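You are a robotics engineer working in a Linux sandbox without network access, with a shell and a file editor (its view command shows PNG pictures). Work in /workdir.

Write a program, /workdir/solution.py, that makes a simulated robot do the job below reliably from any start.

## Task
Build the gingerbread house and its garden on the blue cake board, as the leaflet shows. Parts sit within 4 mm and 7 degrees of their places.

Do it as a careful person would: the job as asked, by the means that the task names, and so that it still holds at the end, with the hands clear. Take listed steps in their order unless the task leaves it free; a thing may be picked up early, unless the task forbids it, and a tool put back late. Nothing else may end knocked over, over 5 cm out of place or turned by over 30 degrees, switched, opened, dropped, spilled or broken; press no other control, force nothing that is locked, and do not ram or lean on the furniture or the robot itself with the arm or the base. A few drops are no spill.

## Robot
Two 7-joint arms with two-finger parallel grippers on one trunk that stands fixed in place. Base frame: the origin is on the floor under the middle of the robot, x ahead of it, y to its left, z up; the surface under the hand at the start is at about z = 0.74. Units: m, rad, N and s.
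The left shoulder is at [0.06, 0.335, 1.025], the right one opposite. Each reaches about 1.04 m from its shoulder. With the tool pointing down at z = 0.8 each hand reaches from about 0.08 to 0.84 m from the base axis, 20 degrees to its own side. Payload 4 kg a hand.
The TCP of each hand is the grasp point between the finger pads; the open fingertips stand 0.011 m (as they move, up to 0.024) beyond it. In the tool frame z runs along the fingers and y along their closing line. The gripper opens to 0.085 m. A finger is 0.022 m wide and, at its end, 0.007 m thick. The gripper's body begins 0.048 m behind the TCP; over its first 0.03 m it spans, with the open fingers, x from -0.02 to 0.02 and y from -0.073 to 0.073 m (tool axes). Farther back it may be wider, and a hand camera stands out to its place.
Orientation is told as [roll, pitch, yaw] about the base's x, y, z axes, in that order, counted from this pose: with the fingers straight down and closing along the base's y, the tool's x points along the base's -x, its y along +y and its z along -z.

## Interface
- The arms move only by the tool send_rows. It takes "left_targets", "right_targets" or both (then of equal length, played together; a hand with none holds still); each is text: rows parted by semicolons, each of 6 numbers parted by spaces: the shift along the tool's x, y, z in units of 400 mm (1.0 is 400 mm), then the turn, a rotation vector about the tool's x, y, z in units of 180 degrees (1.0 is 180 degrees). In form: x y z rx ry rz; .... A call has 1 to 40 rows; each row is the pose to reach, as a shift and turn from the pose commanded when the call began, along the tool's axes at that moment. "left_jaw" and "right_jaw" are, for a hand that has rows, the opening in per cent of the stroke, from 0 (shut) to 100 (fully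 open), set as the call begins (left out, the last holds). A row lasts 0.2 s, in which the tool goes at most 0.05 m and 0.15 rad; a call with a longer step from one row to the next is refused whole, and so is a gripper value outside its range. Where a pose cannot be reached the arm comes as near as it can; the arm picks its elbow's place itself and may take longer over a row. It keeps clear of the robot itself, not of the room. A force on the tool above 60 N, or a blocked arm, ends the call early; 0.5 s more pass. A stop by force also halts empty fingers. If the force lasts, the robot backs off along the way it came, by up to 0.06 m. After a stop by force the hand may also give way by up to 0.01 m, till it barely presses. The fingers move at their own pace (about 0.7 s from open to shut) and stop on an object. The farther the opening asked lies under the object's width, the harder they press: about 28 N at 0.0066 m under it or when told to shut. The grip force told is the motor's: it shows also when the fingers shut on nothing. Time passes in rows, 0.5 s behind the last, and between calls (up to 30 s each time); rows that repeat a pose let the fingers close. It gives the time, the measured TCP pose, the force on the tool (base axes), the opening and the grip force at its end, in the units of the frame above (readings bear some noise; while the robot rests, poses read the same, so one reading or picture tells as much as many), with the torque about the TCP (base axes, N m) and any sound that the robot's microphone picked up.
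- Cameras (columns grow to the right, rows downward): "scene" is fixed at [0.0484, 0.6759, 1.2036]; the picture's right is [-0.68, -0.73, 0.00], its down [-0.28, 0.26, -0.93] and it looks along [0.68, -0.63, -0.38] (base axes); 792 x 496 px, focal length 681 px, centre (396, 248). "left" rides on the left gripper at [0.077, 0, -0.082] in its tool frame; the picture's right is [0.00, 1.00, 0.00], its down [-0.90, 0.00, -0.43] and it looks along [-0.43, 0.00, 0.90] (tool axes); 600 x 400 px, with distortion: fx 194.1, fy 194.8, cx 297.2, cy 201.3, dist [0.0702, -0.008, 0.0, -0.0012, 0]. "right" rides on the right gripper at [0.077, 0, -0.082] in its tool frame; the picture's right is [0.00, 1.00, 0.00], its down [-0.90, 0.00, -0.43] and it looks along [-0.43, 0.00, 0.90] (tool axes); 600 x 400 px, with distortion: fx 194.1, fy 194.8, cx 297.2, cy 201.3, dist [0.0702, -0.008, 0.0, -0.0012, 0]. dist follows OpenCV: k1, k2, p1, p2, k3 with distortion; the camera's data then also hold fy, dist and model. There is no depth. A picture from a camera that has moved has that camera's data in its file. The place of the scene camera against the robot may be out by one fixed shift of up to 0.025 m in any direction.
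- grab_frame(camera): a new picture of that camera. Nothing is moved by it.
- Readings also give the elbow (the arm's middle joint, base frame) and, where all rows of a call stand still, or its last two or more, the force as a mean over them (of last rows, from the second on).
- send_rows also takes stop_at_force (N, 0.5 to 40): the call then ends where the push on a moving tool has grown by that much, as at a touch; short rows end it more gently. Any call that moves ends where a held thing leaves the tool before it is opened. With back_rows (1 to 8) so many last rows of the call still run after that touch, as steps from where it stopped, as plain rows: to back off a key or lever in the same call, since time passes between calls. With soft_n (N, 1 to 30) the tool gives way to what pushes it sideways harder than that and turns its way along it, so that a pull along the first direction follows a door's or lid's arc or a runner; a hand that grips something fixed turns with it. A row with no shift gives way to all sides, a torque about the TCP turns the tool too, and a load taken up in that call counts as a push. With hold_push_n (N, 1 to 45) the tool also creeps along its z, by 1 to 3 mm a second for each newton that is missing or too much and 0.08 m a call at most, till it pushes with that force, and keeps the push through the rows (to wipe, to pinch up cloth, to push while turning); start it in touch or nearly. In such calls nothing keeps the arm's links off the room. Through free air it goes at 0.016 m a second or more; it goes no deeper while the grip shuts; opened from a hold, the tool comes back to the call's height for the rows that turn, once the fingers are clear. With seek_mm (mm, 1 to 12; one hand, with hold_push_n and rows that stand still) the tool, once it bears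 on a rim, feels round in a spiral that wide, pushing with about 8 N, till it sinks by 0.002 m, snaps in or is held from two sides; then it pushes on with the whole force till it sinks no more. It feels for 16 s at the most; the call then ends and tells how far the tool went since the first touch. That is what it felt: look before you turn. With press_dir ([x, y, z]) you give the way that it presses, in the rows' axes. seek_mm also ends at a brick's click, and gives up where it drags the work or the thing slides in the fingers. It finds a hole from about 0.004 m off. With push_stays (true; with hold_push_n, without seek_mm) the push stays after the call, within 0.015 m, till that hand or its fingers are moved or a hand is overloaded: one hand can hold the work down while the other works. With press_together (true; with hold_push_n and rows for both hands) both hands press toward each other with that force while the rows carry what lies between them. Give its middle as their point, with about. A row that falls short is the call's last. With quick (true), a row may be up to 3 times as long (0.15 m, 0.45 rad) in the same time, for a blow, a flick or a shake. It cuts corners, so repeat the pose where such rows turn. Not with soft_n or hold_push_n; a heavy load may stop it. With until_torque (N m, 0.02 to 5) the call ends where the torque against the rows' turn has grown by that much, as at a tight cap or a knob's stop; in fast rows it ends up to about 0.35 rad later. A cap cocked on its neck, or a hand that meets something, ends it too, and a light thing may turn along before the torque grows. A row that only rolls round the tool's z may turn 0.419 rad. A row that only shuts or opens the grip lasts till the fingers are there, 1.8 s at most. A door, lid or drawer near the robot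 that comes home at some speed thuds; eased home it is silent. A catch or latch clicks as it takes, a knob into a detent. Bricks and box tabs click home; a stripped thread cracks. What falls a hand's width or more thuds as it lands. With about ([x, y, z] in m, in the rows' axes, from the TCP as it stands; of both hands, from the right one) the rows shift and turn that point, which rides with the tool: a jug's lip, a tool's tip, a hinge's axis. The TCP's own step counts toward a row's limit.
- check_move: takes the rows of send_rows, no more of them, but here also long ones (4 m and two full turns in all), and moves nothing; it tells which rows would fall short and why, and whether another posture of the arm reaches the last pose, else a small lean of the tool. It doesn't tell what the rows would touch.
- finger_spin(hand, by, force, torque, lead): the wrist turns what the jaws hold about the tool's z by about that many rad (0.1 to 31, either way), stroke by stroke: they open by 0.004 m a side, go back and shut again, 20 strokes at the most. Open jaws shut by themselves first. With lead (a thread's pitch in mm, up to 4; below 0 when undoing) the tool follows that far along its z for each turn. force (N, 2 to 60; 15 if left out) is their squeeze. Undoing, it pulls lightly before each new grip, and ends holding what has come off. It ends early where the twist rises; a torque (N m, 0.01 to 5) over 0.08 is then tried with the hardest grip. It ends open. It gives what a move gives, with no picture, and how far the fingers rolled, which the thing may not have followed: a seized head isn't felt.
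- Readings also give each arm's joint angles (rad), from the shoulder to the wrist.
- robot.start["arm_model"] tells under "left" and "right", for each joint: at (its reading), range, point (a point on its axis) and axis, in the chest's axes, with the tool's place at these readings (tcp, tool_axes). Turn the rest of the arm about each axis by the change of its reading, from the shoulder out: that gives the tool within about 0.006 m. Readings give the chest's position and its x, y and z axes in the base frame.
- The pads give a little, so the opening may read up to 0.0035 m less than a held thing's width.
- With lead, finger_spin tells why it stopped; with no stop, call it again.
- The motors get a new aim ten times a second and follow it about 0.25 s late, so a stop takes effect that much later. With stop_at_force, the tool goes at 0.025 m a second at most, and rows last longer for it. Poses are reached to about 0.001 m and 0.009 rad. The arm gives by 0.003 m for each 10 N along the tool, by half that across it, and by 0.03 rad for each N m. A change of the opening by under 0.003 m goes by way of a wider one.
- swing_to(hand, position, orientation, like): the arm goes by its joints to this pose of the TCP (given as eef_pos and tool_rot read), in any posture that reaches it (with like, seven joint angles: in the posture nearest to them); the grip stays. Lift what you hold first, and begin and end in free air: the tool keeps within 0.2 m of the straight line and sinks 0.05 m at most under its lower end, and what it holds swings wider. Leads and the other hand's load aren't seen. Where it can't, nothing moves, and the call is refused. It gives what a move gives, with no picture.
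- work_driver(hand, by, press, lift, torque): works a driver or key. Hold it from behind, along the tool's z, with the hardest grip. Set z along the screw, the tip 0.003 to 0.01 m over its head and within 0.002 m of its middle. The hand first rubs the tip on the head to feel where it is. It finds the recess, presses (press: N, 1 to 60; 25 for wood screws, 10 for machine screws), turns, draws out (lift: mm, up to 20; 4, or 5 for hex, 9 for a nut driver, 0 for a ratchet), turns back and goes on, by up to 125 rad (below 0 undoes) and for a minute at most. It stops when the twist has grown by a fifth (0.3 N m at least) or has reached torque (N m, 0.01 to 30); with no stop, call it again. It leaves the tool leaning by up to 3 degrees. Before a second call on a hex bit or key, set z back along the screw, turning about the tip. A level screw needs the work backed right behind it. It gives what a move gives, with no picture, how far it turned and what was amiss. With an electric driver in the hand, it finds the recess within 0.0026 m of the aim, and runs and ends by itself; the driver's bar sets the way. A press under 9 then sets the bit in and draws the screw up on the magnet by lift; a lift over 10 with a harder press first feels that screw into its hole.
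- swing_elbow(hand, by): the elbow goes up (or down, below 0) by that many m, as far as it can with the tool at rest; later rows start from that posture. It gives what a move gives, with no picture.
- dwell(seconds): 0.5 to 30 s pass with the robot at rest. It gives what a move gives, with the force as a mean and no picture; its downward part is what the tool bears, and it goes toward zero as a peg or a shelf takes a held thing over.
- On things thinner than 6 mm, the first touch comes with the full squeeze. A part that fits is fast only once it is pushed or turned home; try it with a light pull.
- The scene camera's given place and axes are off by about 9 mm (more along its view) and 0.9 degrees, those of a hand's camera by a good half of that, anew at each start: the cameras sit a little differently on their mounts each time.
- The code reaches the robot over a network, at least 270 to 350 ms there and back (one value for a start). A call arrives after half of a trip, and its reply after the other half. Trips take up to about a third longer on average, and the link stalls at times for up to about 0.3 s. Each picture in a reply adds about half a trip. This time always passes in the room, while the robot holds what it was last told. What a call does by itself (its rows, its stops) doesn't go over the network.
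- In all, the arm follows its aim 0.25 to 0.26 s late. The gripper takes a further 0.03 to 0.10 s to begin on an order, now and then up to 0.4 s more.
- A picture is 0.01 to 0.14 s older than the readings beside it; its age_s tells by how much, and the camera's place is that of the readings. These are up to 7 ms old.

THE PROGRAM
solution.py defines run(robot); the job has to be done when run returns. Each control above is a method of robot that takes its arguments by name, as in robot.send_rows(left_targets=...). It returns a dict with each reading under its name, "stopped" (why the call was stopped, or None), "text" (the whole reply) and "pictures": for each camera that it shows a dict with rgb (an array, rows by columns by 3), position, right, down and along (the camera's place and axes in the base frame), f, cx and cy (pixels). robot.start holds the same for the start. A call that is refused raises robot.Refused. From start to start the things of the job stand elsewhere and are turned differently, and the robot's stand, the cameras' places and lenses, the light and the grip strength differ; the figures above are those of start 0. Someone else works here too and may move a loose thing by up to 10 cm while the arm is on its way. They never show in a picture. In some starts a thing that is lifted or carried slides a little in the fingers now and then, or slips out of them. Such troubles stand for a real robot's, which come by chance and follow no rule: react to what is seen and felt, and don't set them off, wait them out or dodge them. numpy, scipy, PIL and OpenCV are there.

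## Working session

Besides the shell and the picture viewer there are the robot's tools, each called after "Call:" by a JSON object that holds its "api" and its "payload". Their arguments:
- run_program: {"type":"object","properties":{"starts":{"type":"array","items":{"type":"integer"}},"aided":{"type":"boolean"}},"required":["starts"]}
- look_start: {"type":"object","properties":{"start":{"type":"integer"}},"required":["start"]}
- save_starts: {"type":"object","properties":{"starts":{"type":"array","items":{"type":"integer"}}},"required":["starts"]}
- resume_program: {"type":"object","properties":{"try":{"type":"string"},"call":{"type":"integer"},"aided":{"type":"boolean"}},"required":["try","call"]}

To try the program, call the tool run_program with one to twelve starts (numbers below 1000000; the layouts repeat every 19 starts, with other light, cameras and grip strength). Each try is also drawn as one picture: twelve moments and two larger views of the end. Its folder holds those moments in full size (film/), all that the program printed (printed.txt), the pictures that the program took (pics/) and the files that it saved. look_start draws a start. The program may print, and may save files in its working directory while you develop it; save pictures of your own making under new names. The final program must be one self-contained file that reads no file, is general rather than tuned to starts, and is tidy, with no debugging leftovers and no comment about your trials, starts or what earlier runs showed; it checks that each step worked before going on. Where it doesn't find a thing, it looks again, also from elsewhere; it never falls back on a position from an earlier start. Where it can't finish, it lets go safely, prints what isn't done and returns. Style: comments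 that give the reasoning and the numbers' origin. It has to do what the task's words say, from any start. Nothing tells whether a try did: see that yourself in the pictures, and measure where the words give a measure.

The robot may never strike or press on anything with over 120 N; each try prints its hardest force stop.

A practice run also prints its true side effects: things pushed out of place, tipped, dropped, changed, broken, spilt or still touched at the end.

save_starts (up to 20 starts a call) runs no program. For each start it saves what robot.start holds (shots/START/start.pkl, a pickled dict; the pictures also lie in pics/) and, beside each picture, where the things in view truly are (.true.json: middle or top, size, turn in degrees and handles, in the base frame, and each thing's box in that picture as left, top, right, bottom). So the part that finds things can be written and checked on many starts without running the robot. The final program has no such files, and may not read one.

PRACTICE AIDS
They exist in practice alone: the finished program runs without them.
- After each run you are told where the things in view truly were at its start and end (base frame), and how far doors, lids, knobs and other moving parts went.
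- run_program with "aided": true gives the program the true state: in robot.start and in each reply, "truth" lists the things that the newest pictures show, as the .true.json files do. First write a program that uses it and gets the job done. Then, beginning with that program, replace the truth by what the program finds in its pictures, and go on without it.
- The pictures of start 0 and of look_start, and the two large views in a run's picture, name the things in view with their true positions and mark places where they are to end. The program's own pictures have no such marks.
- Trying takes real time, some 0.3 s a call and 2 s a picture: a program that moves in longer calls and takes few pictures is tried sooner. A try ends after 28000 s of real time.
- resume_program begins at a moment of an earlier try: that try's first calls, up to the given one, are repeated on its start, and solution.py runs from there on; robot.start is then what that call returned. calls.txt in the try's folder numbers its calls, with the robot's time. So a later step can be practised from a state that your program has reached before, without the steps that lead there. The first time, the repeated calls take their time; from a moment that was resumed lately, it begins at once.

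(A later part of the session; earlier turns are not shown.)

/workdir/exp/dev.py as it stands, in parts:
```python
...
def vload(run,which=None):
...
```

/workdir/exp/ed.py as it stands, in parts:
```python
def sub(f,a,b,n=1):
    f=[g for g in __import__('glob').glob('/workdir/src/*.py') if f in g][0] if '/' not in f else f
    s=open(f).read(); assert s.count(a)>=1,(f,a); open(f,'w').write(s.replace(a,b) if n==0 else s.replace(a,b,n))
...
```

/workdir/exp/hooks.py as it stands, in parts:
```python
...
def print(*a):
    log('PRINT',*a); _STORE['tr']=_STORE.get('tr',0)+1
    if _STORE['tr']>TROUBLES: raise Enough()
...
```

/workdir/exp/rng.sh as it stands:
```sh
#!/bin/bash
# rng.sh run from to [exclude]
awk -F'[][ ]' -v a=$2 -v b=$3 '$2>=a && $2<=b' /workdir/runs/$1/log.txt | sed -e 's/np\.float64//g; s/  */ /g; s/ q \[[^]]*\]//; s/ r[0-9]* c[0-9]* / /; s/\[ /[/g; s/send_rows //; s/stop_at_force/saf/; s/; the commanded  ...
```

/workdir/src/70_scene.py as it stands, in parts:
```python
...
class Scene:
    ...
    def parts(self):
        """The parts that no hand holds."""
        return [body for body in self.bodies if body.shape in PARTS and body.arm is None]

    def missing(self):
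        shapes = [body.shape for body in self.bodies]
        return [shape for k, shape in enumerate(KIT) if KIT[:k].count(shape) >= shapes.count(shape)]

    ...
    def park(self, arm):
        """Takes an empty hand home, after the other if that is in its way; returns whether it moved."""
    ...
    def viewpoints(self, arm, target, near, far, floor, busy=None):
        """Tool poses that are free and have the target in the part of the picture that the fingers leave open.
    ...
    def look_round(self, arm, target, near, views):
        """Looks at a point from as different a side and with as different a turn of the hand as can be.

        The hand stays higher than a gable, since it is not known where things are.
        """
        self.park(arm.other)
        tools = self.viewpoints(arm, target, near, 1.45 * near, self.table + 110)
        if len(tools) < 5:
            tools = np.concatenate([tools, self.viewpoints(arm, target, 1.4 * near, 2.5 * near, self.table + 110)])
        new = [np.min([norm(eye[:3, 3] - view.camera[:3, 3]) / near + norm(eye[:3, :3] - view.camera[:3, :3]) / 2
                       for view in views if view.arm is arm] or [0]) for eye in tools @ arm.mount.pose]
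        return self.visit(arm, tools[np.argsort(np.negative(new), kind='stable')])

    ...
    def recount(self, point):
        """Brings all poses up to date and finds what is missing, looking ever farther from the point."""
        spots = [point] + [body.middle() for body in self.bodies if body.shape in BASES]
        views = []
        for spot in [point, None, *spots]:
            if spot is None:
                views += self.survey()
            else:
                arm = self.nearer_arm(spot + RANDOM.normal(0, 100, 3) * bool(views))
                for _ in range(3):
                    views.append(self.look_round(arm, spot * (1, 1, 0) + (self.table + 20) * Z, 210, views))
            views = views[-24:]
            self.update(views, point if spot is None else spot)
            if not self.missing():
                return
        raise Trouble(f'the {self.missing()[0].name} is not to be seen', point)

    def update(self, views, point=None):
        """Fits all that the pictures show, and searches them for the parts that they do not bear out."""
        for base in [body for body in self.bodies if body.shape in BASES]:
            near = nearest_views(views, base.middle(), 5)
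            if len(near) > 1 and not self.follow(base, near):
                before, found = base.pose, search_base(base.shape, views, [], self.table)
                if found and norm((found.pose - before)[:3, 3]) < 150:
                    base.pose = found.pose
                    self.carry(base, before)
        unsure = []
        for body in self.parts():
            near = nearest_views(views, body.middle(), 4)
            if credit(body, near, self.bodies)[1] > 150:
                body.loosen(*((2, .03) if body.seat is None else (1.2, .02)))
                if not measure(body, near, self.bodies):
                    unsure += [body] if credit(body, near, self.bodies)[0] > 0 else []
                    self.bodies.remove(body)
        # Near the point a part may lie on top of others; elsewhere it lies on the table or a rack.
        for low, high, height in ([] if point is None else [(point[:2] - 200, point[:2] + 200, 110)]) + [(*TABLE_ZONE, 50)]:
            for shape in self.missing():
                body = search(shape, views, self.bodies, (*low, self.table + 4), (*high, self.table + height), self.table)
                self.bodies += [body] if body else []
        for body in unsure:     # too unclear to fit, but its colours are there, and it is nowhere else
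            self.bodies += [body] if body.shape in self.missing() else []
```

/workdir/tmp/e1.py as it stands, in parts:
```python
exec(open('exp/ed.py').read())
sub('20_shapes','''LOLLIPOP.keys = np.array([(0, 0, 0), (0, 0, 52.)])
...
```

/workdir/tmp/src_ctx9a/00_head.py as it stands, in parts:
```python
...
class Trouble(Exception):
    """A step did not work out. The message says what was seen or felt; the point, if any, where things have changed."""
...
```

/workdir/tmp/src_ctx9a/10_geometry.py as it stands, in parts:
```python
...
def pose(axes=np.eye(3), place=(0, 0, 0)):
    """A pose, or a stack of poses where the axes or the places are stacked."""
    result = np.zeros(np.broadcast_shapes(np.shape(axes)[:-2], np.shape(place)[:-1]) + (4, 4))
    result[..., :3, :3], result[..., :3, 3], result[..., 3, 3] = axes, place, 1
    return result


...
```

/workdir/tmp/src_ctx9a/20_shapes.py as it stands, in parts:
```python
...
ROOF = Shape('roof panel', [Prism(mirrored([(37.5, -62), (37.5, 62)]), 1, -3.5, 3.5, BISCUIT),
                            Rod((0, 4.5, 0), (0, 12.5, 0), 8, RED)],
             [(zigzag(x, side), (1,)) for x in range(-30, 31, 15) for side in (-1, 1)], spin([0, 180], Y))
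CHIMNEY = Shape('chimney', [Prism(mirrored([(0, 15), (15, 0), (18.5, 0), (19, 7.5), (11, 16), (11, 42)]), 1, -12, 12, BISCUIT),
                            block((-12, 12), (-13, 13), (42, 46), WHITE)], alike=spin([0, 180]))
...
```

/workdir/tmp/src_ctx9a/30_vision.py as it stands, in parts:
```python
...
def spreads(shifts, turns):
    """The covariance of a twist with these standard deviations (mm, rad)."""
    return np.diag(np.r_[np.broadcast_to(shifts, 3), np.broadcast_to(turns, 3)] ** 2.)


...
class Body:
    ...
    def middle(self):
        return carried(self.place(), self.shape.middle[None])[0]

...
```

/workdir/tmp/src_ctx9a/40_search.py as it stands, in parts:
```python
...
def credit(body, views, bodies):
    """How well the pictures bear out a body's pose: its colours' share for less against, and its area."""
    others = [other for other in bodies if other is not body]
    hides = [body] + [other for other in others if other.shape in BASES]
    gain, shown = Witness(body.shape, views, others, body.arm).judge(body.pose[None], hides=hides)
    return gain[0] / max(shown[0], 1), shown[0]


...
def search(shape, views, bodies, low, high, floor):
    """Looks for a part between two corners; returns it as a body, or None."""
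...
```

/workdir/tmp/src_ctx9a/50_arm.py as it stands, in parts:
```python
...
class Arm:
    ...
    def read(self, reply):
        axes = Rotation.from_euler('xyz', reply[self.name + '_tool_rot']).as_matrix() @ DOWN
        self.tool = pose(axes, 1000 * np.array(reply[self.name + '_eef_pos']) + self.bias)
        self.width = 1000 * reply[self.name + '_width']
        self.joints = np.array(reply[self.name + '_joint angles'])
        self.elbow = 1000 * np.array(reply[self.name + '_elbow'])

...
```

```bash
cd /workdir && cat exp/raw.py | head -20; python exp/raw.py 015_start40:96:680,54,810:110 015_start40:98:680,54,810:110 015_start40:114:680,54,810:110 015_start40:116:680,54,810:110 015_start40:118:680,54,810:110 015_start40:124:670,54,810:110 015_start40:125:670,54,810:110 015_start40:126:670,54,810:110 015_start40:130:670,54,810:110
```

```text
"""raw.py run:n[:x,y,z[:size]] ... : raw pictures, cropped round a point"""
exec(open('exp/dev.py').read())
ims=[]
for a in sys.argv[1:]:
    p=a.split(':'); A,V=vload(p[0],[int(p[1])]); v=V[int(p[1])]; im=v.rgb
    if len(p)>2:
        q=carried(inv(v.camera),np.array([eval(p[2])],float)); u=v.pixels(q)[0][0]; r=int(float(p[3]) if len(p)>3 else 70)*194/norm(q)*1.2; r=int(r)
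        x,y=u.astype(int); im=im[max(y-r,0):y+r,max(x-r,0):x+r]
    ims.append(fitto(im,int(os.environ.get('S',400)),400))
mont(ims,3,'tmp/o.png',labels=[a.split(':')[1] for a in sys.argv[1:]])
```

View /workdir/tmp/o.png

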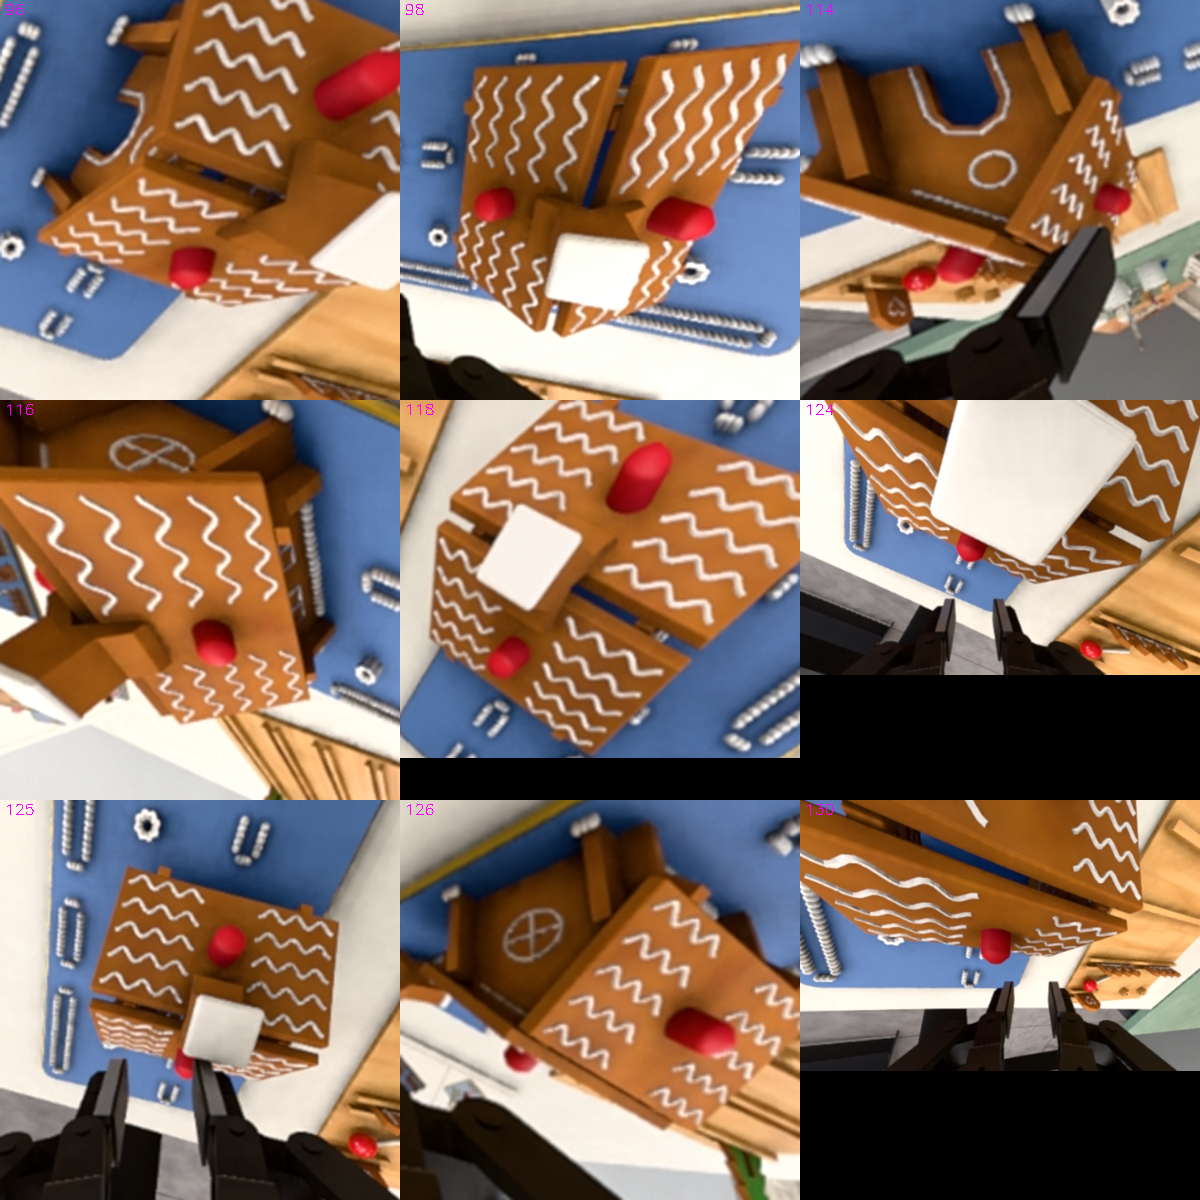

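```bash
cd /workdir && W=200 bash exp/rng.sh 015_start40 941 1300 '  \. |pic |measure (wall|door|window|forked|pointed|gate|fence|lolli|ball|roof)|follow|recount done|ROOM' | grep -v '\] \. ' | head -60; grep -h thud runs/015_start*/log.txt | cut -c1-20
```

```text
[941 s1578] measure chimney False [151] moved [0. 0. 0. -0. 0. -0.] blur 5.88 fit 15 0.47 credit -0.44 22 (0.8s)
[944 s1583] measure chimney True [151, 152] moved [-7.2 -0.4 6.3 2.6 5. 2.5] blur 3.83 fit 17 0.35 credit 0.46 45 (1.3s)
[951 s1594] measure chimney False [151, 152, 153] moved [0. 0. 0. -0. 0. -0.] blur 5.88 fit 15 0.33 credit -0.48 42 (1.7s)
[951 s1594] PRINT Trouble: the chimney is not seen where it should be.
[951 s1594] RECOUNT [656. 64. 789.]
[972 s1629] measure chimney False [157] moved [0. 0. -0. -0. -0. -0.] blur 5.88 fit 5 0.20 credit -0.09 25 (0.9s)
[975 s1634] measure chimney False [157, 158] moved [0. 0. -0. -0. -0. -0.] blur 5.88 fit 12 0.17 credit -0.11 25 (1.5s)
[980 s1642] measure chimney False [157, 158, 159] moved [0. 0. -0. -0. -0. -0.] blur 5.88 fit 30 0.33 credit -0.08 75 (1.8s)
[980 s1642] PRINT Trouble: the chimney is not seen where it should be.
[980 s1642] RECOUNT [656. 64. 789.]
[1006 s1690] measure chimney False [163] moved [0. 0. -0. -0. 0. -0.] blur 5.88 fit 10 0.00 credit 0.18 6 (0.8s)
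[1011 s1700] measure chimney False [163, 164] moved [0. 0. -0. -0. 0. -0.] blur 5.88 fit 23 0.13 credit -0.13 56 (1.3s)
[1014 s1704] measure chimney True [163, 164, 165] moved [-2.7 9.1 -5.6 4.6 -0.1 -4.5] blur 3.39 fit 34 0.38 credit 0.20 218 (1.6s)
[1014 s1704] choose chimney inf left (2.5s)
[1014 s1704] aside roof panel [736.6 -145.1 762. ] z[-0.99 -0.13 -0. ] x[0.13 -0.99 -0. ] (0.3s)
[1014 s1704] choose roof panel 3.4 right (0.1s)
[1018 s1716] TAKE right roof panel w16.0 at [-0. 30. 0.] z [0. -1. 0.] y [0.1 0. -1. ] lean 45 wider ((0.0),) [639. 51. 831.]
[1039 s1744] take got 16.3 (2.1s)
[1040 s1746] aside roof panel [749. -242.8 761.9] z[-0.99 -0.13 -0. ] x[0.13 -0.99 -0. ] (0.4s)
[1040 s1746] PUT right roof panel [-54.37 326.03 8.76]
[1065 s1782] RELEASE roof panel 77.19 [62.2 -28.7 301.1 33.9 -81.9 35.8]
[1069 s1786] aside chimney [498.5 -83. 740.3] z[0. -0. 1.] x[1. -0.08 -0. ] (0.0s)
[1078 s1802] measure chimney False [172] moved [0. -0. 0. -0. -0. -0.] blur 5.88 fit 70 0.00 credit -1.20 2283 (0.8s)
[1078 s1802] audit [172] [('chimney', -1.2, 2283)]
[1078 s1802] PRINT Trouble: the chimney is no longer where it was.
[1078 s1802] RECOUNT [663. 58. 792.]
[1095 s1824] measure chimney False [174, 173, 175] moved [0. 0. -0. -0. -0. 0.] blur 3.73 fit 88 0.05 credit -1.24 727 (1.7s)
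[1095 s1824] search chimney [794.5 28.7 771.9] z[-0.63 0.78 -0.01] x[0. -0.01 -1. ] (2.1s)
[1095 s1824] aside chimney [539.6 -74.4 740.3] z[0. 0. 1.] x[-0.28 -0.96 -0. ] (0.0s)
[1095 s1824] choose chimney 7.0 left (0.7s)
[1095 s1824] TAKE left chimney w24.0 at [-27. 0. 14.] z [0.97 -0. -0.26] y [0. 1. 0.] lean 16 wider ((0.0),) [780. 47. 772.]
[1114 s1858] measure chimney True [177] moved [-0.5 -0.6 0.1 -0.4 0. -0.2] blur 1.24 fit 77 0.75 credit 1.06 1366 (0.2s)
[1118 s1866] take got 24.3 (2.2s)
[1119 s1868] aside chimney [814.3 209.5 762.5] z[-0.96 0.29 -0.01] x[0.01 -0.01 -1. ] (0.3s)
[1119 s1868] PUT left chimney [-150.26 -121.18 9.45]
[1132 s1888] measure chimney True [178, 179] moved [0.7 -0.1 0. -0.9 -0.8 1.9] blur 0.80 fit 136 0.59 credit 0.92 3337 (1.6s)
[1137 s1897] measure chimney True [178, 179, 180] moved [0.7 -0.2 0. -0.7 -0.9 1.6] blur 0.72 fit 198 0.67 credit 0.92 3580 (0.7s)
[1140 s1906] RELEASE chimney 57.23 [-151. -146. -86. 16.3 89.5 -15.9]
[1144 s1910] measure chimney True [181, 182] moved [-1.4 0.5 0.7 0.5 8.1 1.2] blur 0.94 fit 169 0.78 credit 0.94 1757 (0.4s)
[1153 s1925] choose roof panel 4.2 right (0.0s)
[1153 s1925] TAKE right roof panel w15.9 at [-5. 32. 1.] z [0.25 -0.97 -0.07] y [-0.3 0. -1. ] lean 15 wider ((0.0),) [750. -243. 771.]
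[1167 s1944] take got 16.4 (2.0s)
[1168 s1946] PUT right roof panel [30.3 25. 72.7]
[1170 s1949] PRINT Trouble: the roof panel has slipped in the right hand.
[1171 s1950] RECOUNT [742. -217. 902.]
[1187 s1970] search roof panel [750.5 -245.7 761.4] z[-0.99 -0.15 0. ] x[0.15 -0.99 0. ] (3.0s)
[1187 s1970] choose roof panel 5.0 right (0.1s)
[1187 s1970] TAKE right roof panel w15.9 at [-5. 32. 1.] z [0.25 -0.97 -0.07] y [-0.3 0. -1. ] lean 15 wider ((0.0),) [750. -246. 770.]
[1205 s2003] take got 15.9 (2.1s)
[1206 s2005] PUT right roof panel [30.3 25. 72.7]
[1230 s2041] RELEASE roof panel 0.14 [0.4 -0.3 -0.2 -0.2 0.2 -0.1]
[1234 s2047] put SITS roof panel 0.24 [0.3 -0.8 -0.4 -0.2 0.1 0.1] (7.0s)
[1234 s2047] choose chimney 4.7 left (0.1s)
[1234 s2047] TAKE left chimney w26.0 at [-21. 0. 47.] z [0.97 -0. -0.26] y [0. 1. 0.] lean 24 wider ((0.0),) [793. 217. 758.]
[1247 s2066] measure chimney True [198] moved [-1.5 0. -0. 0.6 2.7 -0.3] blur 1.22 fit 70 0.81 credit 1.07 1556 (0.2s)
[1255 s2079] take got 26.1 (2.0s)
[1256 s2081] PUT left chimney [0. 25. 92.9]
[1287 s2121] measure chimney True [199, 200] moved [4.1 0.4 0.8 0.3 -1.7 -0.9] blur 0.70 fit 129 0.67 credit 0.88 1816 (0.8s)
[1292 s2129] measure chimney True [199, 200, 201] moved [4.1 0.5 0.8 0.3 -1.4 -0.7] blur 0.60 fit 171 0.58 credit 0.92 1903 (1.8s)
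[1298 s2141] measure chimney True [202, 203] moved [-0.9 1.8 7.7 2.7 -3. 4.7] blur 2.14 fit 71 0.39 credit 0.24 923 (1.5s)
[522 r1372 c206 s791
[754 r1890 c260 s114
[235 r702 c126 s376]
[864 r2281 c287 s140
[1094 r2881 c369 s17
[794 r2238 c309 s133
[472 r1283 c187 s759
[791 r2126 c380 s133
[1170 r2964 c522 s19
[2091 r5284 c849 s35
[275 r786 c136 s447]
[525 r1529 c221 s878
```

```bash
cd /workdir && cat src/40_search.py
```

```text
# -------------------------------------------------------------------------------------- search

def find_leaflet(views, table):
    """The leaflet as a body, from features of its print that two pictures share; None if too few do."""
    points = [np.zeros((0, 3))]
    for one, other in itertools.combinations(views, 2):
        pairs = cv2.BFMatcher().knnMatch(one.features[1], other.features[1], 2)
        pairs = np.array([(a.queryIdx, a.trainIdx) for a, b in pairs if a.distance < .8 * b.distance])
        if len(pairs):
            eyes = one.camera[:3, 3], other.camera[:3, 3]
            rays = one.rays(one.features[0][pairs[:, 0]]), other.rays(other.features[0][pairs[:, 1]])
            across = np.cross(*rays)
            depths = [dot(np.cross(eyes[1] - eyes[0], ray), across) / (dot(across, across) + 1e-9) for ray in rays[::-1]]
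            a, b = (eye + depth[:, None] * ray for eye, depth, ray in zip(eyes, depths, rays))
            points.append((a + b)[(norm(a - b, axis=1) < 12) & (norm(across, axis=1) > .2) & (depths[0] > 100)] / 2)
    points = np.vstack(points) - table * Z
    points = points[(points[:, 2] > 25) & (points[:, 2] < 260) & (norm(points, axis=1) < 1300)]
    if len(points) < 40:
        return None
    # Slid down a slope of 60 degrees, the card's points fall on the line of its foot.
    turns = spin(np.arange(-45, 45, .5))
    local = carried(inv(turns), points)
    feet = local[..., 0] - local[..., 2] / np.tan(np.radians(60))
    levels = np.arange(500, 1200, 2)
    votes = [np.convolve(np.histogram(foot, levels)[0], np.hanning(11), 'same') for foot in feet]
    way, level = np.unravel_index(np.argmax(votes), np.shape(votes))
    on = np.abs(feet[way] - levels[level]) < 10
    ends = np.sort(local[way, on, 1])[[1, -2]] if on.sum() > 30 else (0, 0)
    # The print is 385 mm wide, with a margin of 20. What is not seen of it may lie on either side.
    return leaflet(turns[way] @ shift((np.median(feet[way, on]), np.mean(ends), table)),
                   max(410 - np.ptp(ends) / 2, 215)) if 280 < np.ptp(ends) < 430 else None


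def leaflet(foot, half):
    """A card of size A3 that leans back at 60 degrees from the middle of its foot."""
    return Body(Shape('leaflet', [Prism([(0, 0), (230, 0), (152, 263)], 1, -half, half)], cell=3), foot)


# How far a pixel of each look (columns) speaks for a surface (rows). At a half it says nothing
# either way: icing lies on biscuit, and parts stand on the board and the racks.
LIKE = np.array([[1, .5, .5, 0, 0, 0, .6], [.7, 1, 0, 0, 0, 0, 0], [0, 0, 1, 0, 0, 0, .5], [.5, .5, .5, 1, 0, 0, .3],
                 [.7, .5, .5, 0, 1, 0, .3], [0, 0, 0, 0, 0, .55, .45], [.4, 0, 0, 0, 0, 0, .6], [0] * 7], np.float32)
TELLING = 2 * LIKE.max(1) - 1       # the most that a surface can say; white says little on a white table


class Witness:
    """Judges poses of a shape by the colours that the pictures have where it would be."""

    def __init__(self, shape, views, bodies, holder=None):
        self.shape = shape
        self.sights = [(view, inv(view.camera) @ (view.tools[holder] if holder else np.eye(4)), view.unexplained(bodies))
                       for view in views]

    def judge(self, poses, count=600, hides=None):
        """For each pose the area (square pixels) that speaks for it less that against it, and the most that could."""
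        at, normal, look, each = self.shape.sample(count)
        gain, shown = np.zeros((2, len(poses)))
        for view, eye, free in self.sights:
            into = (eye @ poses).astype(np.float32)
            seen = carried(into, at)
            facing = -np.einsum('nij,ni->nj', into[:, :3, :3], into[:, :3, 3]) @ normal.T - dot(at, normal)
            which, patch = np.nonzero(facing > 0)
            seen = seen[which, patch]
            pixels, inside = view.pixels(seen)
            u, v = ((pixels.T + .5) * inside).astype(int)
            area = (inside & free[v, u]) * facing[which, patch] * each * view.arm.lens['f'] ** 2 / dot(seen, seen) ** 1.5
            if hides:
                area *= ~view.hidden(carried(view.camera, seen), hides, hands=False)
            gain += np.bincount(which, area * (view.likes[v, u, look[patch]] / 127.5 - 1), len(poses))
            shown += np.bincount(which, area * TELLING[look[patch]], len(poses))
        return gain, shown

    def spots(self, look, points):
        """Which points have this look in the pictures that show them, of which there must be two."""
        votes, seen = np.zeros((2, len(points)))
        for view, eye, free in self.sights:
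            pixels, inside = view.pixels(carried(eye.astype(np.float32), points.astype(np.float32)))
            u, v = (pixels[inside].T + .5).astype(int)
            votes[inside] += free[v, u] * cv2.dilate(view.looks[look], np.ones((3, 3)))[v, u] / 255
            seen[inside] += free[v, u]
        return (votes > 1.5) & (votes > .65 * seen)

    def climb(self, poses, floor=-np.inf, keep=50):
        """Improves the best of the poses by ever smaller random steps; returns the best few."""
        flat = self.shape in BASES

        def score(tried, count):
            gain = self.judge(tried, count)[0]
            sunk = floor - 3 - carried(tried, self.shape.sample(100)[0])[..., 2].min(1)
            return gain - np.abs(gain) * ramp(sunk, 0, 10)

        middle = shift(self.shape.middle)
        poses = poses[np.argsort(-score(poses, 100))[:keep]]
        for size in np.geomspace(.3, .02, 8 if flat else 14):
            steps = RANDOM.normal(size=(len(poses), 400 // keep, 6)) * size * np.repeat((.6 * self.shape.radius, 1), 3)
            steps *= (RANDOM.random(steps.shape) < .6) * ((1, 1, 0, 0, 0, 1) if flat else 1)
            steps[:, 0] = 0
            tried = poses[:, None] @ middle @ untwist(steps.reshape(-1, 6)).reshape(len(poses), -1, 4, 4) @ inv(middle)
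            scores = score(tried.reshape(-1, 4, 4), 100 if size > .1 else 300).reshape(len(poses), -1)
            poses = tried[np.arange(len(poses)), scores.argmax(1)][np.argsort(-scores.max(1))]
            keep = max(6, round(keep * .8))
            poses = poses[:keep]
        return poses


def nearest_views(views, point, count):
    """The views that have the point in plain sight, the nearest first."""
    showing = [view for view in views
               if view.pixels(carried(inv(view.camera), point[None]))[1][0] and not view.hidden(point[None], [])[0]]
    return sorted(showing, key=lambda view: norm(view.camera[:3, 3] - point))[:count]


def guesses(shape, look, spots, count=2000):
    """Random poses that put a patch of this look on one of the spots: upright, lying, or any way."""
    rests = np.array([np.eye(4), spin(90, X), spin(-90, X), spin(90, Y)])[RANDOM.integers(4, size=count)]
    leans = turn(RANDOM.normal(size=(count, 3)) * RANDOM.choice((.02, .2, 1), (count, 1)))
    turns = spin(RANDOM.uniform(0, 360, count)) @ (np.eye(4) if shape in BASES else leans @ rests)
    at, normal, looks, _ = shape.sample(600)
    anchors = RANDOM.choice(at[(looks == look) & ((normal[:, 2] > .9) | (shape not in BASES))], count)
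    return shift(RANDOM.choice(spots, count)) @ turns @ shift(-anchors)


def sightings(shape, views, bodies, low, high, floor):
    """Yields, for the largest unexplained blobs of the shape's colour between two corners, the
    poses that explain the blob best and the views that show it."""
    look = RED if shape is ROOF else shape.solids[0].face
    grid = np.stack(np.meshgrid(*map(np.arange, low, high, (6, 6, 6))), -1)
    spots = Witness(shape, views, bodies).spots(look, grid.reshape(-1, 3)).reshape(grid.shape[:3])
    blobs = ndimage.label(ndimage.maximum_filter(spots, 5 if shape in BASES else 3))[0] * spots
    sizes = np.bincount(blobs[spots])
    for blob in np.argsort(-sizes)[:4]:
        if sizes[blob] > sizes.max() / (4 if shape in BASES else 20):
            points = grid[blobs == blob]
            near = nearest_views(views, np.median(points, axis=0), 5)
            if len(near) > 1:
                yield Witness(shape, near, bodies).climb(guesses(shape, look, points), floor), near


def credit(body, views, bodies):
    """How well the pictures bear out a body's pose: its colours' share for less against, and its area."""
    others = [other for other in bodies if other is not body]
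    hides = [body] + [other for other in others if other.shape in BASES]
    gain, shown = Witness(body.shape, views, others, body.arm).judge(body.pose[None], hides=hides)
    return gain[0] / max(shown[0], 1), shown[0]


def stick_scores(views, body, bodies, ways):
    """For each way from a lollipop's ball, the length (pixels) over which the pictures show a stick there.

    A stick is a white stripe that differs from what lies on either side of it, if only by its
    shading. Where there is plainly none, a third of the length counts against the way.
    """
    scores = np.zeros(len(ways))
    for view in views:
        into = inv(view.camera) @ body.place(view)
        ball, axes = carried(into, LOLLIPOP.keys)[1], ways @ into[:3, :3].T
        points = ball + np.arange(14, 51, 3)[:, None, None] * axes
        pixels, inside = view.pixels(points)
        lengths = norm(view.pixels(points + 3 * axes)[0] - pixels, axis=-1)
        u, v = np.moveaxis((pixels + .5) * inside[..., None], -1, 0).astype(int)
        clear = inside & view.unexplained([])[v, u] & (norm(np.cross(unit(points), ball), axis=-1) > 14.5)
        clear[clear] = ~view.hidden(carried(view.camera, points[clear]), bodies, hands=False)
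        beside = 3 + 1.7 * norm(points, axis=-1, keepdims=True) / view.arm.lens['f']
        across, blue = unit(np.cross(axes, points)), view.rgb[..., 2].astype(np.float32)
        left, *middle, right = (cv2.remap(blue, view.pixels(points + by * across)[0].astype(np.float32), None, cv2.INTER_LINEAR)
                                for by in (-beside, -1.5, 0, 1.5, beside))
        bright, dark = np.max(middle, 0), np.min(middle, 0)
        contrast = np.maximum(bright - np.maximum(left, right), np.minimum(left, right) - dark)
        shows = view.looks[WHITE, v, u] / 255 * ramp(contrast, 4, 20) * ramp(dark / (bright + 1), .4, .6)
        scores += np.sum(lengths * clear * (4 * shows - 1) / 3, 0)
    return scores


def stick_fits(ball, bodies, ways):
    """Which ways from a lollipop's ball lead neither into the table nor into a thing; the rings on a base are hollow."""
    points = carried(ball.place(), LOLLIPOP.keys[1] + np.array([25, 37, 49])[:, None, None] * ways)
    fixed = [body for body in bodies if body.arm is None]
    fits = points[..., 2] > min(carried(body.pose, body.shape.corners)[:, 2].min() for body in fixed) - 1
    for body in fixed:
        local = carried(inv(body.pose), points)
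        fits &= (body.shape.distance(local) > -1) | (local[..., 2] > -1) & (body.shape in BASES)
    return fits.all(0)


def find_stick(body, views, bodies):
    """Turns a lollipop about its ball if the stick points elsewhere than thought; returns False if no way is borne out.

    Beads and icing are white stripes too, so another way must be far better than the expected ones.
    """
    others = [other for other in bodies if other is not body]
    ball = Body(BALL, body.pose, body.doubt)
    ball.arm = body.arm
    if not measure(ball, views, others):
        return True
    ways = directions(4000)
    scores = np.where(stick_fits(ball, others, ways) | bool(body.arm), stick_scores(views, ball, others, ways), -99)
    expected = scores[ways[:, 2] < -np.cos(.25)].max()
    if scores.max() < max(12, 30 + 3 * expected):
        return expected > -4
    centre = shift(LOLLIPOP.keys[1])
    body.pose = ball.pose @ centre @ frame(-ways[scores.argmax()], X) @ inv(centre)
    body.doubt = body.doubt + seen_from(centre, spreads(0, .1))
    return True


def measure(body, views, bodies, hint=None):
    """Fits a body to the pictures, near where it is thought to be; returns whether they bear it out.

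    The fit is tried with a short and a long reach for the edges, from the hinted pose and, unless
    most edges are found, from those of many likely poses that agree best with the colours.
    An unlikely result must be up to a third better than a likely one.
    """
    if body.shape is LOLLIPOP and not find_stick(body, views, bodies):
        return False
    known, best, result = (body.pose, body.doubt), (0, 0), None

    def starts():
        yield known[0], (2, 2, 2)
        yield (known[0], (6, 4, 3, 2, 2)) if hint is None else (hint, (3, 2, 2))
        if best[1] < .65:
            steps = RANDOM.multivariate_normal(np.zeros(6), known[1], 3000) * RANDOM.choice((1, 2, 5), (3000, 1))
            poses = known[0] @ untwist(steps)
            witness = Witness(body.shape, views, [other for other in bodies if other is not body], body.arm)
            for at in poses[np.argsort(-witness.judge(poses, 100)[0])[:4]]:
                yield at, (5, 3, 2, 2)

    for start, reaches in starts():
        body.pose, body.doubt = known
        shown, share = fit(views, [body], bodies, reaches, start=start)[0]
        colours, moved = credit(body, views, bodies)[0], twist(inv(known[0]) @ body.pose)
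        worth = share * (1 + min(colours, 1)) * (1 - ramp(np.sqrt(moved @ inv(known[1]) @ moved), 1.5, 4.5) / 4)
        if shown > 12 and share > .4 and colours > .1 and worth > 1.03 * best[0]:
            best, result = (worth, share), (body.pose, body.doubt)
    body.pose, body.doubt = result or known
    return result is not None


def search(shape, views, bodies, low, high, floor):
    """Looks for a part between two corners; returns it as a body, or None."""
    if shape is LOLLIPOP:
        ball = search(BALL, views, bodies, low, high, floor)
        found = ball and Body(LOLLIPOP, shift(ball.middle() - LOLLIPOP.keys[1]), spreads(2, .05))
        if found:
            measure(found, nearest_views(views, ball.middle(), 5), bodies)
        return found
    best, found = 0, None
    for poses, near in sightings(shape, views, bodies, low, high, floor):
        poses = [at for k, at in enumerate(poses) if all(shape.apart(at, other) > 4 for other in poses[:k])]
        # Half a turn leaves a roof panel as it was, but swaps the zigs and zags of its icing.
        for at in poses + [at @ ROOF.alike[1] for at in poses if shape is ROOF]:
            body = Body(shape, at, spreads(4, .1))
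            _, share = fit(near, [body], bodies, (5, 4, 3, 2))[0]
            colours, area = credit(body, near, bodies)
            if share > .4 and colours > .25 and share * colours * area ** .2 > best:
                best, found = share * colours * area ** .2, body
    return found


def search_base(shape, views, bodies, table):
    """Looks for the board or a rack on the table; returns it as a body, or None."""
    top = table - shape.box[0, 2]
    best, found = 0, None
    for poses, near in sightings(shape, views, bodies, (250, -750, top), (1050, 750, top + 1), -np.inf):
        # The slabs are nearly square, so each quarter turn is tried; beads or packed parts tell the right one.
        centre = shift(shape.solids[0].box.mean(0))
        for quarter in spin([0, 90, 180, 270]):
            body = Body(shape, poses[0] @ centre @ quarter @ inv(centre), spreads((15, 15, 1), (.002, .002, .08)))
            _, share = fit(near, [body], bodies, (12, 8, 6, 4, 3, 2))[0]
            packed = [credit(Body(part, body.pose @ at), near, bodies)[0] for part, at in PACKED.get(shape, ())]
            worth = share * max(credit(body, near, bodies)[0], 0) * (1 + np.mean(packed or [0]))
            if worth > max(best, .1):
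                best, found = worth, body
    return found
```

```bash
cd /workdir && cat > tmp/e.py <<'EOF'
exec(open('exp/ed.py').read())
f='src/70_scene.py'
sub(f,'''        The hand stays higher than a gable, since it is not known where things are.
        """
        self.park(arm.other)
        tools = self.viewpoints(arm, target, near, 1.45 * near, self.table + 110)
        if len(tools) < 5:
            tools = np.concatenate([tools, self.viewpoints(arm, target, 1.4 * near, 2.5 * near, self.table + 110)])
''','''        Since it is not known where things are, the hand stays higher than a gable, or than a lost part on the roof.
        """
        self.park(arm.other)
        roofed = self.missing() and any(body.shape is ROOF and body.seat is not None for body in self.parts())
        floor = self.table + (150 if roofed else 110)
        tools = self.viewpoints(arm, target, near, 1.45 * near, floor)
        if len(tools) < 5:
            tools = np.concatenate([tools, self.viewpoints(arm, target, 1.4 * near, 2.5 * near, floor)])
''')
sub(f,'''            self.update(views, point if spot is None else spot)
            if not self.missing():
                return
        raise Trouble(f'the {self.missing()[0].name} is not to be seen', point)
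''','''            unsure = self.update(views, point if spot is None else spot)
            if not self.missing() and all(body.seat is not None for body in unsure):
                return
        if self.missing():
            raise Trouble(f'the {self.missing()[0].name} is not to be seen', point)
''')
sub(f,'''        """Fits all that the pictures show, and searches them for the parts that they do not bear out."""''',
'''        """Fits all that the pictures show, and searches them for the parts that they do not bear out.

        A loose part at the point must be borne out even if little of it can be seen. Returns the parts
        that are too unclear to fit but are kept, since their colours are there and they are nowhere else.
        """''')
sub(f,'''            if credit(body, near, self.bodies)[1] > 150:
''','''            suspect = point is not None and body.seat is None and norm(body.middle() - point) < 10
            if suspect or credit(body, near, self.bodies)[1] > 150:
''')
sub(f,"point[:2] + 200, 110)]","point[:2] + 200, 145)]")
sub(f,'''        for body in unsure:     # too unclear to fit, but its colours are there, and it is nowhere else
            self.bodies += [body] if body.shape in self.missing() else []
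''','''        for body in unsure:
            self.bodies += [body] if body.shape in self.missing() else []
        return [body for body in unsure if body in self.bodies]
''')
f='src/40_search.py'
sub(f,'''            _, share = fit(near, [body], bodies, (5, 4, 3, 2))[0]
            colours, area = credit(body, near, bodies)
            if share > .4 and colours > .25 and share * colours * area ** .2 > best:
                best, found = share * colours * area ** .2, body
''','''            shown, share = fit(near, [body], bodies, (5, 4, 3, 2))[0]
            colours, area = credit(body, near, bodies)
            if shown > 12 and share > .4 and colours > .25 and share * colours * area ** .2 > best:
                best, found = share * colours * area ** .2, body
''')
EOF
python tmp/e.py; cat > tmp/t.py <<'EOF'
exec(open('exp/dev.py').read())
A,V=vload('015_start40',[96,97,98]+list(range(113,119)))
B=[b for b in V[98].bodies]; print([b.shape.name for b in B if b.shape is CHIMNEY])
for b in B: b.doubt=spreads(1,.02)
_f=fit
def fit(*a,**k):
    r=_f(*a,**k); L.append((a[1][0].middle().round(),np.round(r[0],2),np.round(credit(a[1][0],a[0],B),2))); return r
for vs in ([96,97,98],list(V)):
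  for h in (110,145):
    L=[]; t=time.time(); r=search(CHIMNEY,[V[n] for n in vs],B,(493,-146,744),(893,254,740+h),740); print(vs,h,r and (r.middle().round(),r.pose[:3,2]),'%.0fs'%(time.time()-t)); print(sorted(L,key=lambda l:-l[1][1]*l[2][0])[:3])
EOF
OMP_NUM_THREADS=1 python tmp/t.py
```

```text
[]
[96, 97, 98] 110 None 1s
[]
[96, 97, 98] 145 None 0s
[]
[96, 97, 98, 113, 114, 115, 116, 117, 118] 110 None 16s
[(array([723.,  17., 835.]), array([150.  ,   0.31]), array([  0.81, 506.35])), (array([ 519., -164.,  780.]), array([208.  ,   0.22]), array([ 1.09, 94.75])), (array([ 524., -168.,  773.]), array([167.  ,   0.22]), array([  0.91, 110.56]))]
[96, 97, 98, 113, 114, 115, 116, 117, 118] 145 None 9s
[(array([ 528., -164.,  783.]), array([180.  ,   0.26]), array([ 0.97, 92.  ])), (array([710.,  25., 836.]), array([100.  ,   0.29]), array([  0.76, 398.02])), (array([710.,  31., 844.]), array([174.  ,   0.24]), array([  0.79, 453.51]))]
```

```bash
cd /workdir && W=170 bash exp/rng.sh 015_start55 668 800 'pic |follow|recount done|ROOM|measure (wall|door|window|forked|pointed|gate|fence|lolli|ball|roof)' | grep -v -E '\] \. (left|right) [0-9]+ \[' | head -70
```

```text
[670 s1074] . left 1 {'left_jaw': 0.0} [576.6 -53.5 797.8] F [-0.3, 0.1, 0.0] w 0.0263 
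[670 s1074] take got 26.3 (1.6s)
[671 s1076] PUT left chimney [0. 25. 92.9]
[682 s1092] measure chimney True [97, 98] moved [-1.2 1.1 0.1 0.9 0.6 0.2] blur 0.97 fit 100 0.63 credit 1.03 1151 (1.5s)
[691 s1107] measure chimney True [97, 98, 99] moved [-0.6 1.4 0.7 0.9 0.5 -0.8] blur 0.61 fit 171 0.54 credit 0.98 1169 (1.7s)
[695 s1117] . left 8 {'saf': 7} [674. 111.3 905.6] F [-0.5, -0.8, 0.1] w 0.0263 
[696 s1118] . left 1 {'saf': 7} [673.6 110.7 904.1] F [0.0, -1.2, -0.3] w 0.0263 
[697 s1120] . left 5 {'saf': 4} [673.6 111.2 901.7] F [-0.3, 0.7, 1.6] w 0.0263 
[699 s1120] measure chimney True [100, 101] moved [4.6 1.5 0.1 1.7 -5.8 0.3] blur 1.14 fit 70 0.27 credit 1.30 52 (1.6s)
[700 s1126] PRINT Trouble: the chimney did not go home.
[701 s1127] . left 1 {'left_jaw': 0.0} [673.4 113. 934. ] F [0.0, -0.8, 0.0] w 0.0263 
[701 s1127] PUT left chimney [0. 25. 92.9]
[721 s1154] measure chimney True [102, 103] moved [-5.1 -2.7 -0.2 -2. 5.9 0.6] blur 0.98 fit 104 0.64 credit 0.92 2664 (1.7s)
[731 s1172] measure chimney True [102, 103, 104] moved [-5.6 -3. -0. -1.9 5.9 1.6] blur 0.54 fit 159 0.59 credit 0.92 2789 (2.3s)
[735 s1184] . left 8 {'saf': 7} [672.3 106.4 905.6] F [-0.6, -0.6, -0.7] w 0.0257 
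[736 s1185] . left 1 {'saf': 7} [672. 107.2 906.3] F [0.3, 0.4, 0.2] w 0.0257 
[737 s1187] . left 5 {'saf': 4} [673.2 107.4 902. ] F [-0.7, -1.0, 2.1] w 0.0257 
[739 s1187] measure chimney True [105, 106] moved [-2.1 -0. -5.3 -0.4 -0.4 -0.7] blur 1.87 fit 55 0.29 credit 1.04 42 (1.6s)
[740 s1192] PRINT Trouble: the chimney did not go home.
[741 s1193] . left 1 {'left_jaw': 0.0} [674.1 108. 933.8] F [0.2, 0.3, 0.2] w 0.0257 
[741 s1193] PUT left chimney [0. 25. 92.9]
[745 s1196] measure chimney True [107, 108] moved [2.8 0.4 5.1 0.9 0.6 0.3] blur 0.70 fit 69 0.26 credit 1.15 191 (1.6s)
[759 s1219] measure chimney True [107, 108, 109] moved [2.8 -0.2 5.7 0.9 0.6 -0.2] blur 0.50 fit 138 0.15 credit 0.95 3493 (2.0s)
[761 s1227] . left 8 {'saf': 7} [673.2 106.7 905.8] F [0.4, 0.0, -0.8] w 0.0257 
[762 s1228] . left 1 {'saf': 7} [672.2 107.5 904.8] F [-0.2, -0.7, -1.1] w 0.0257 
[763 s1230] . left 5 {'saf': 4} [673.2 107.2 902. ] F [-0.3, 1.0, 2.5] w 0.0257 
[765 s1230] measure chimney True [110, 111] moved [4.7 0.8 1.2 0.5 -4.3 0.5] blur 1.52 fit 52 0.38 credit 0.78 726 (1.5s)
[766 s1236] PRINT Trouble: the chimney did not go home.
[767 s1237] . left 1 {'left_jaw': 0.0} [672.9 106.3 933.4] F [-0.2, -0.3, -0.3] w 0.0257 
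[767 s1237] PUT left chimney [0. 25. 92.9]
[779 s1252] measure chimney True [112, 113] moved [-4.7 -0.9 -1.7 -1.7 3.6 -0.2] blur 0.88 fit 100 0.53 credit 1.23 581 (1.6s)
[788 s1268] measure chimney True [112, 113, 114] moved [-4.6 -0.9 -1.3 -1.2 3.6 -0.2] blur 0.52 fit 161 0.34 credit 0.89 2346 (1.9s)
[790 s1277] . left 7 {'saf': 7} [673.2 106.8 907. ] F [-0.9, -0.3, -0.2] w 0.0257 
[791 s1278] . left 2 {'saf': 7} [673.2 106.9 905.3] F [-0.3, -0.1, 0.6] w 0.0257 
[792 s1280] . left 5 {'saf': 4} [673.5 108. 902. ] F [-0.2, 0.7, 1.1] w 0.0257 
[794 s1280] measure chimney True [115, 116] moved [1. -0.4 -0. -0.4 0.1 -0.3] blur 1.12 fit 66 0.59 credit 0.99 765 (1.7s)
[794 s1280] RELEASE chimney 0.34 [0.6 -0.7 1. -0.6 0.6 -0.4]
[795 s1284] . left 1 {'left_jaw': 42.35} [673.2 107.8 900.6] F [-0.8, -0.6, 0.3] w 0.0361 
[798 s1287] measure chimney True [117, 118] moved [-0.4 0.6 -0.6 1. -0.4 0.5] blur 0.81 fit 91 0.78 credit 0.95 730 (0.4s)
[798 s1287] put SITS chimney 0.13 [0.2 -0.1 0.4 0.4 0.2 0.1] (12.2s)
```

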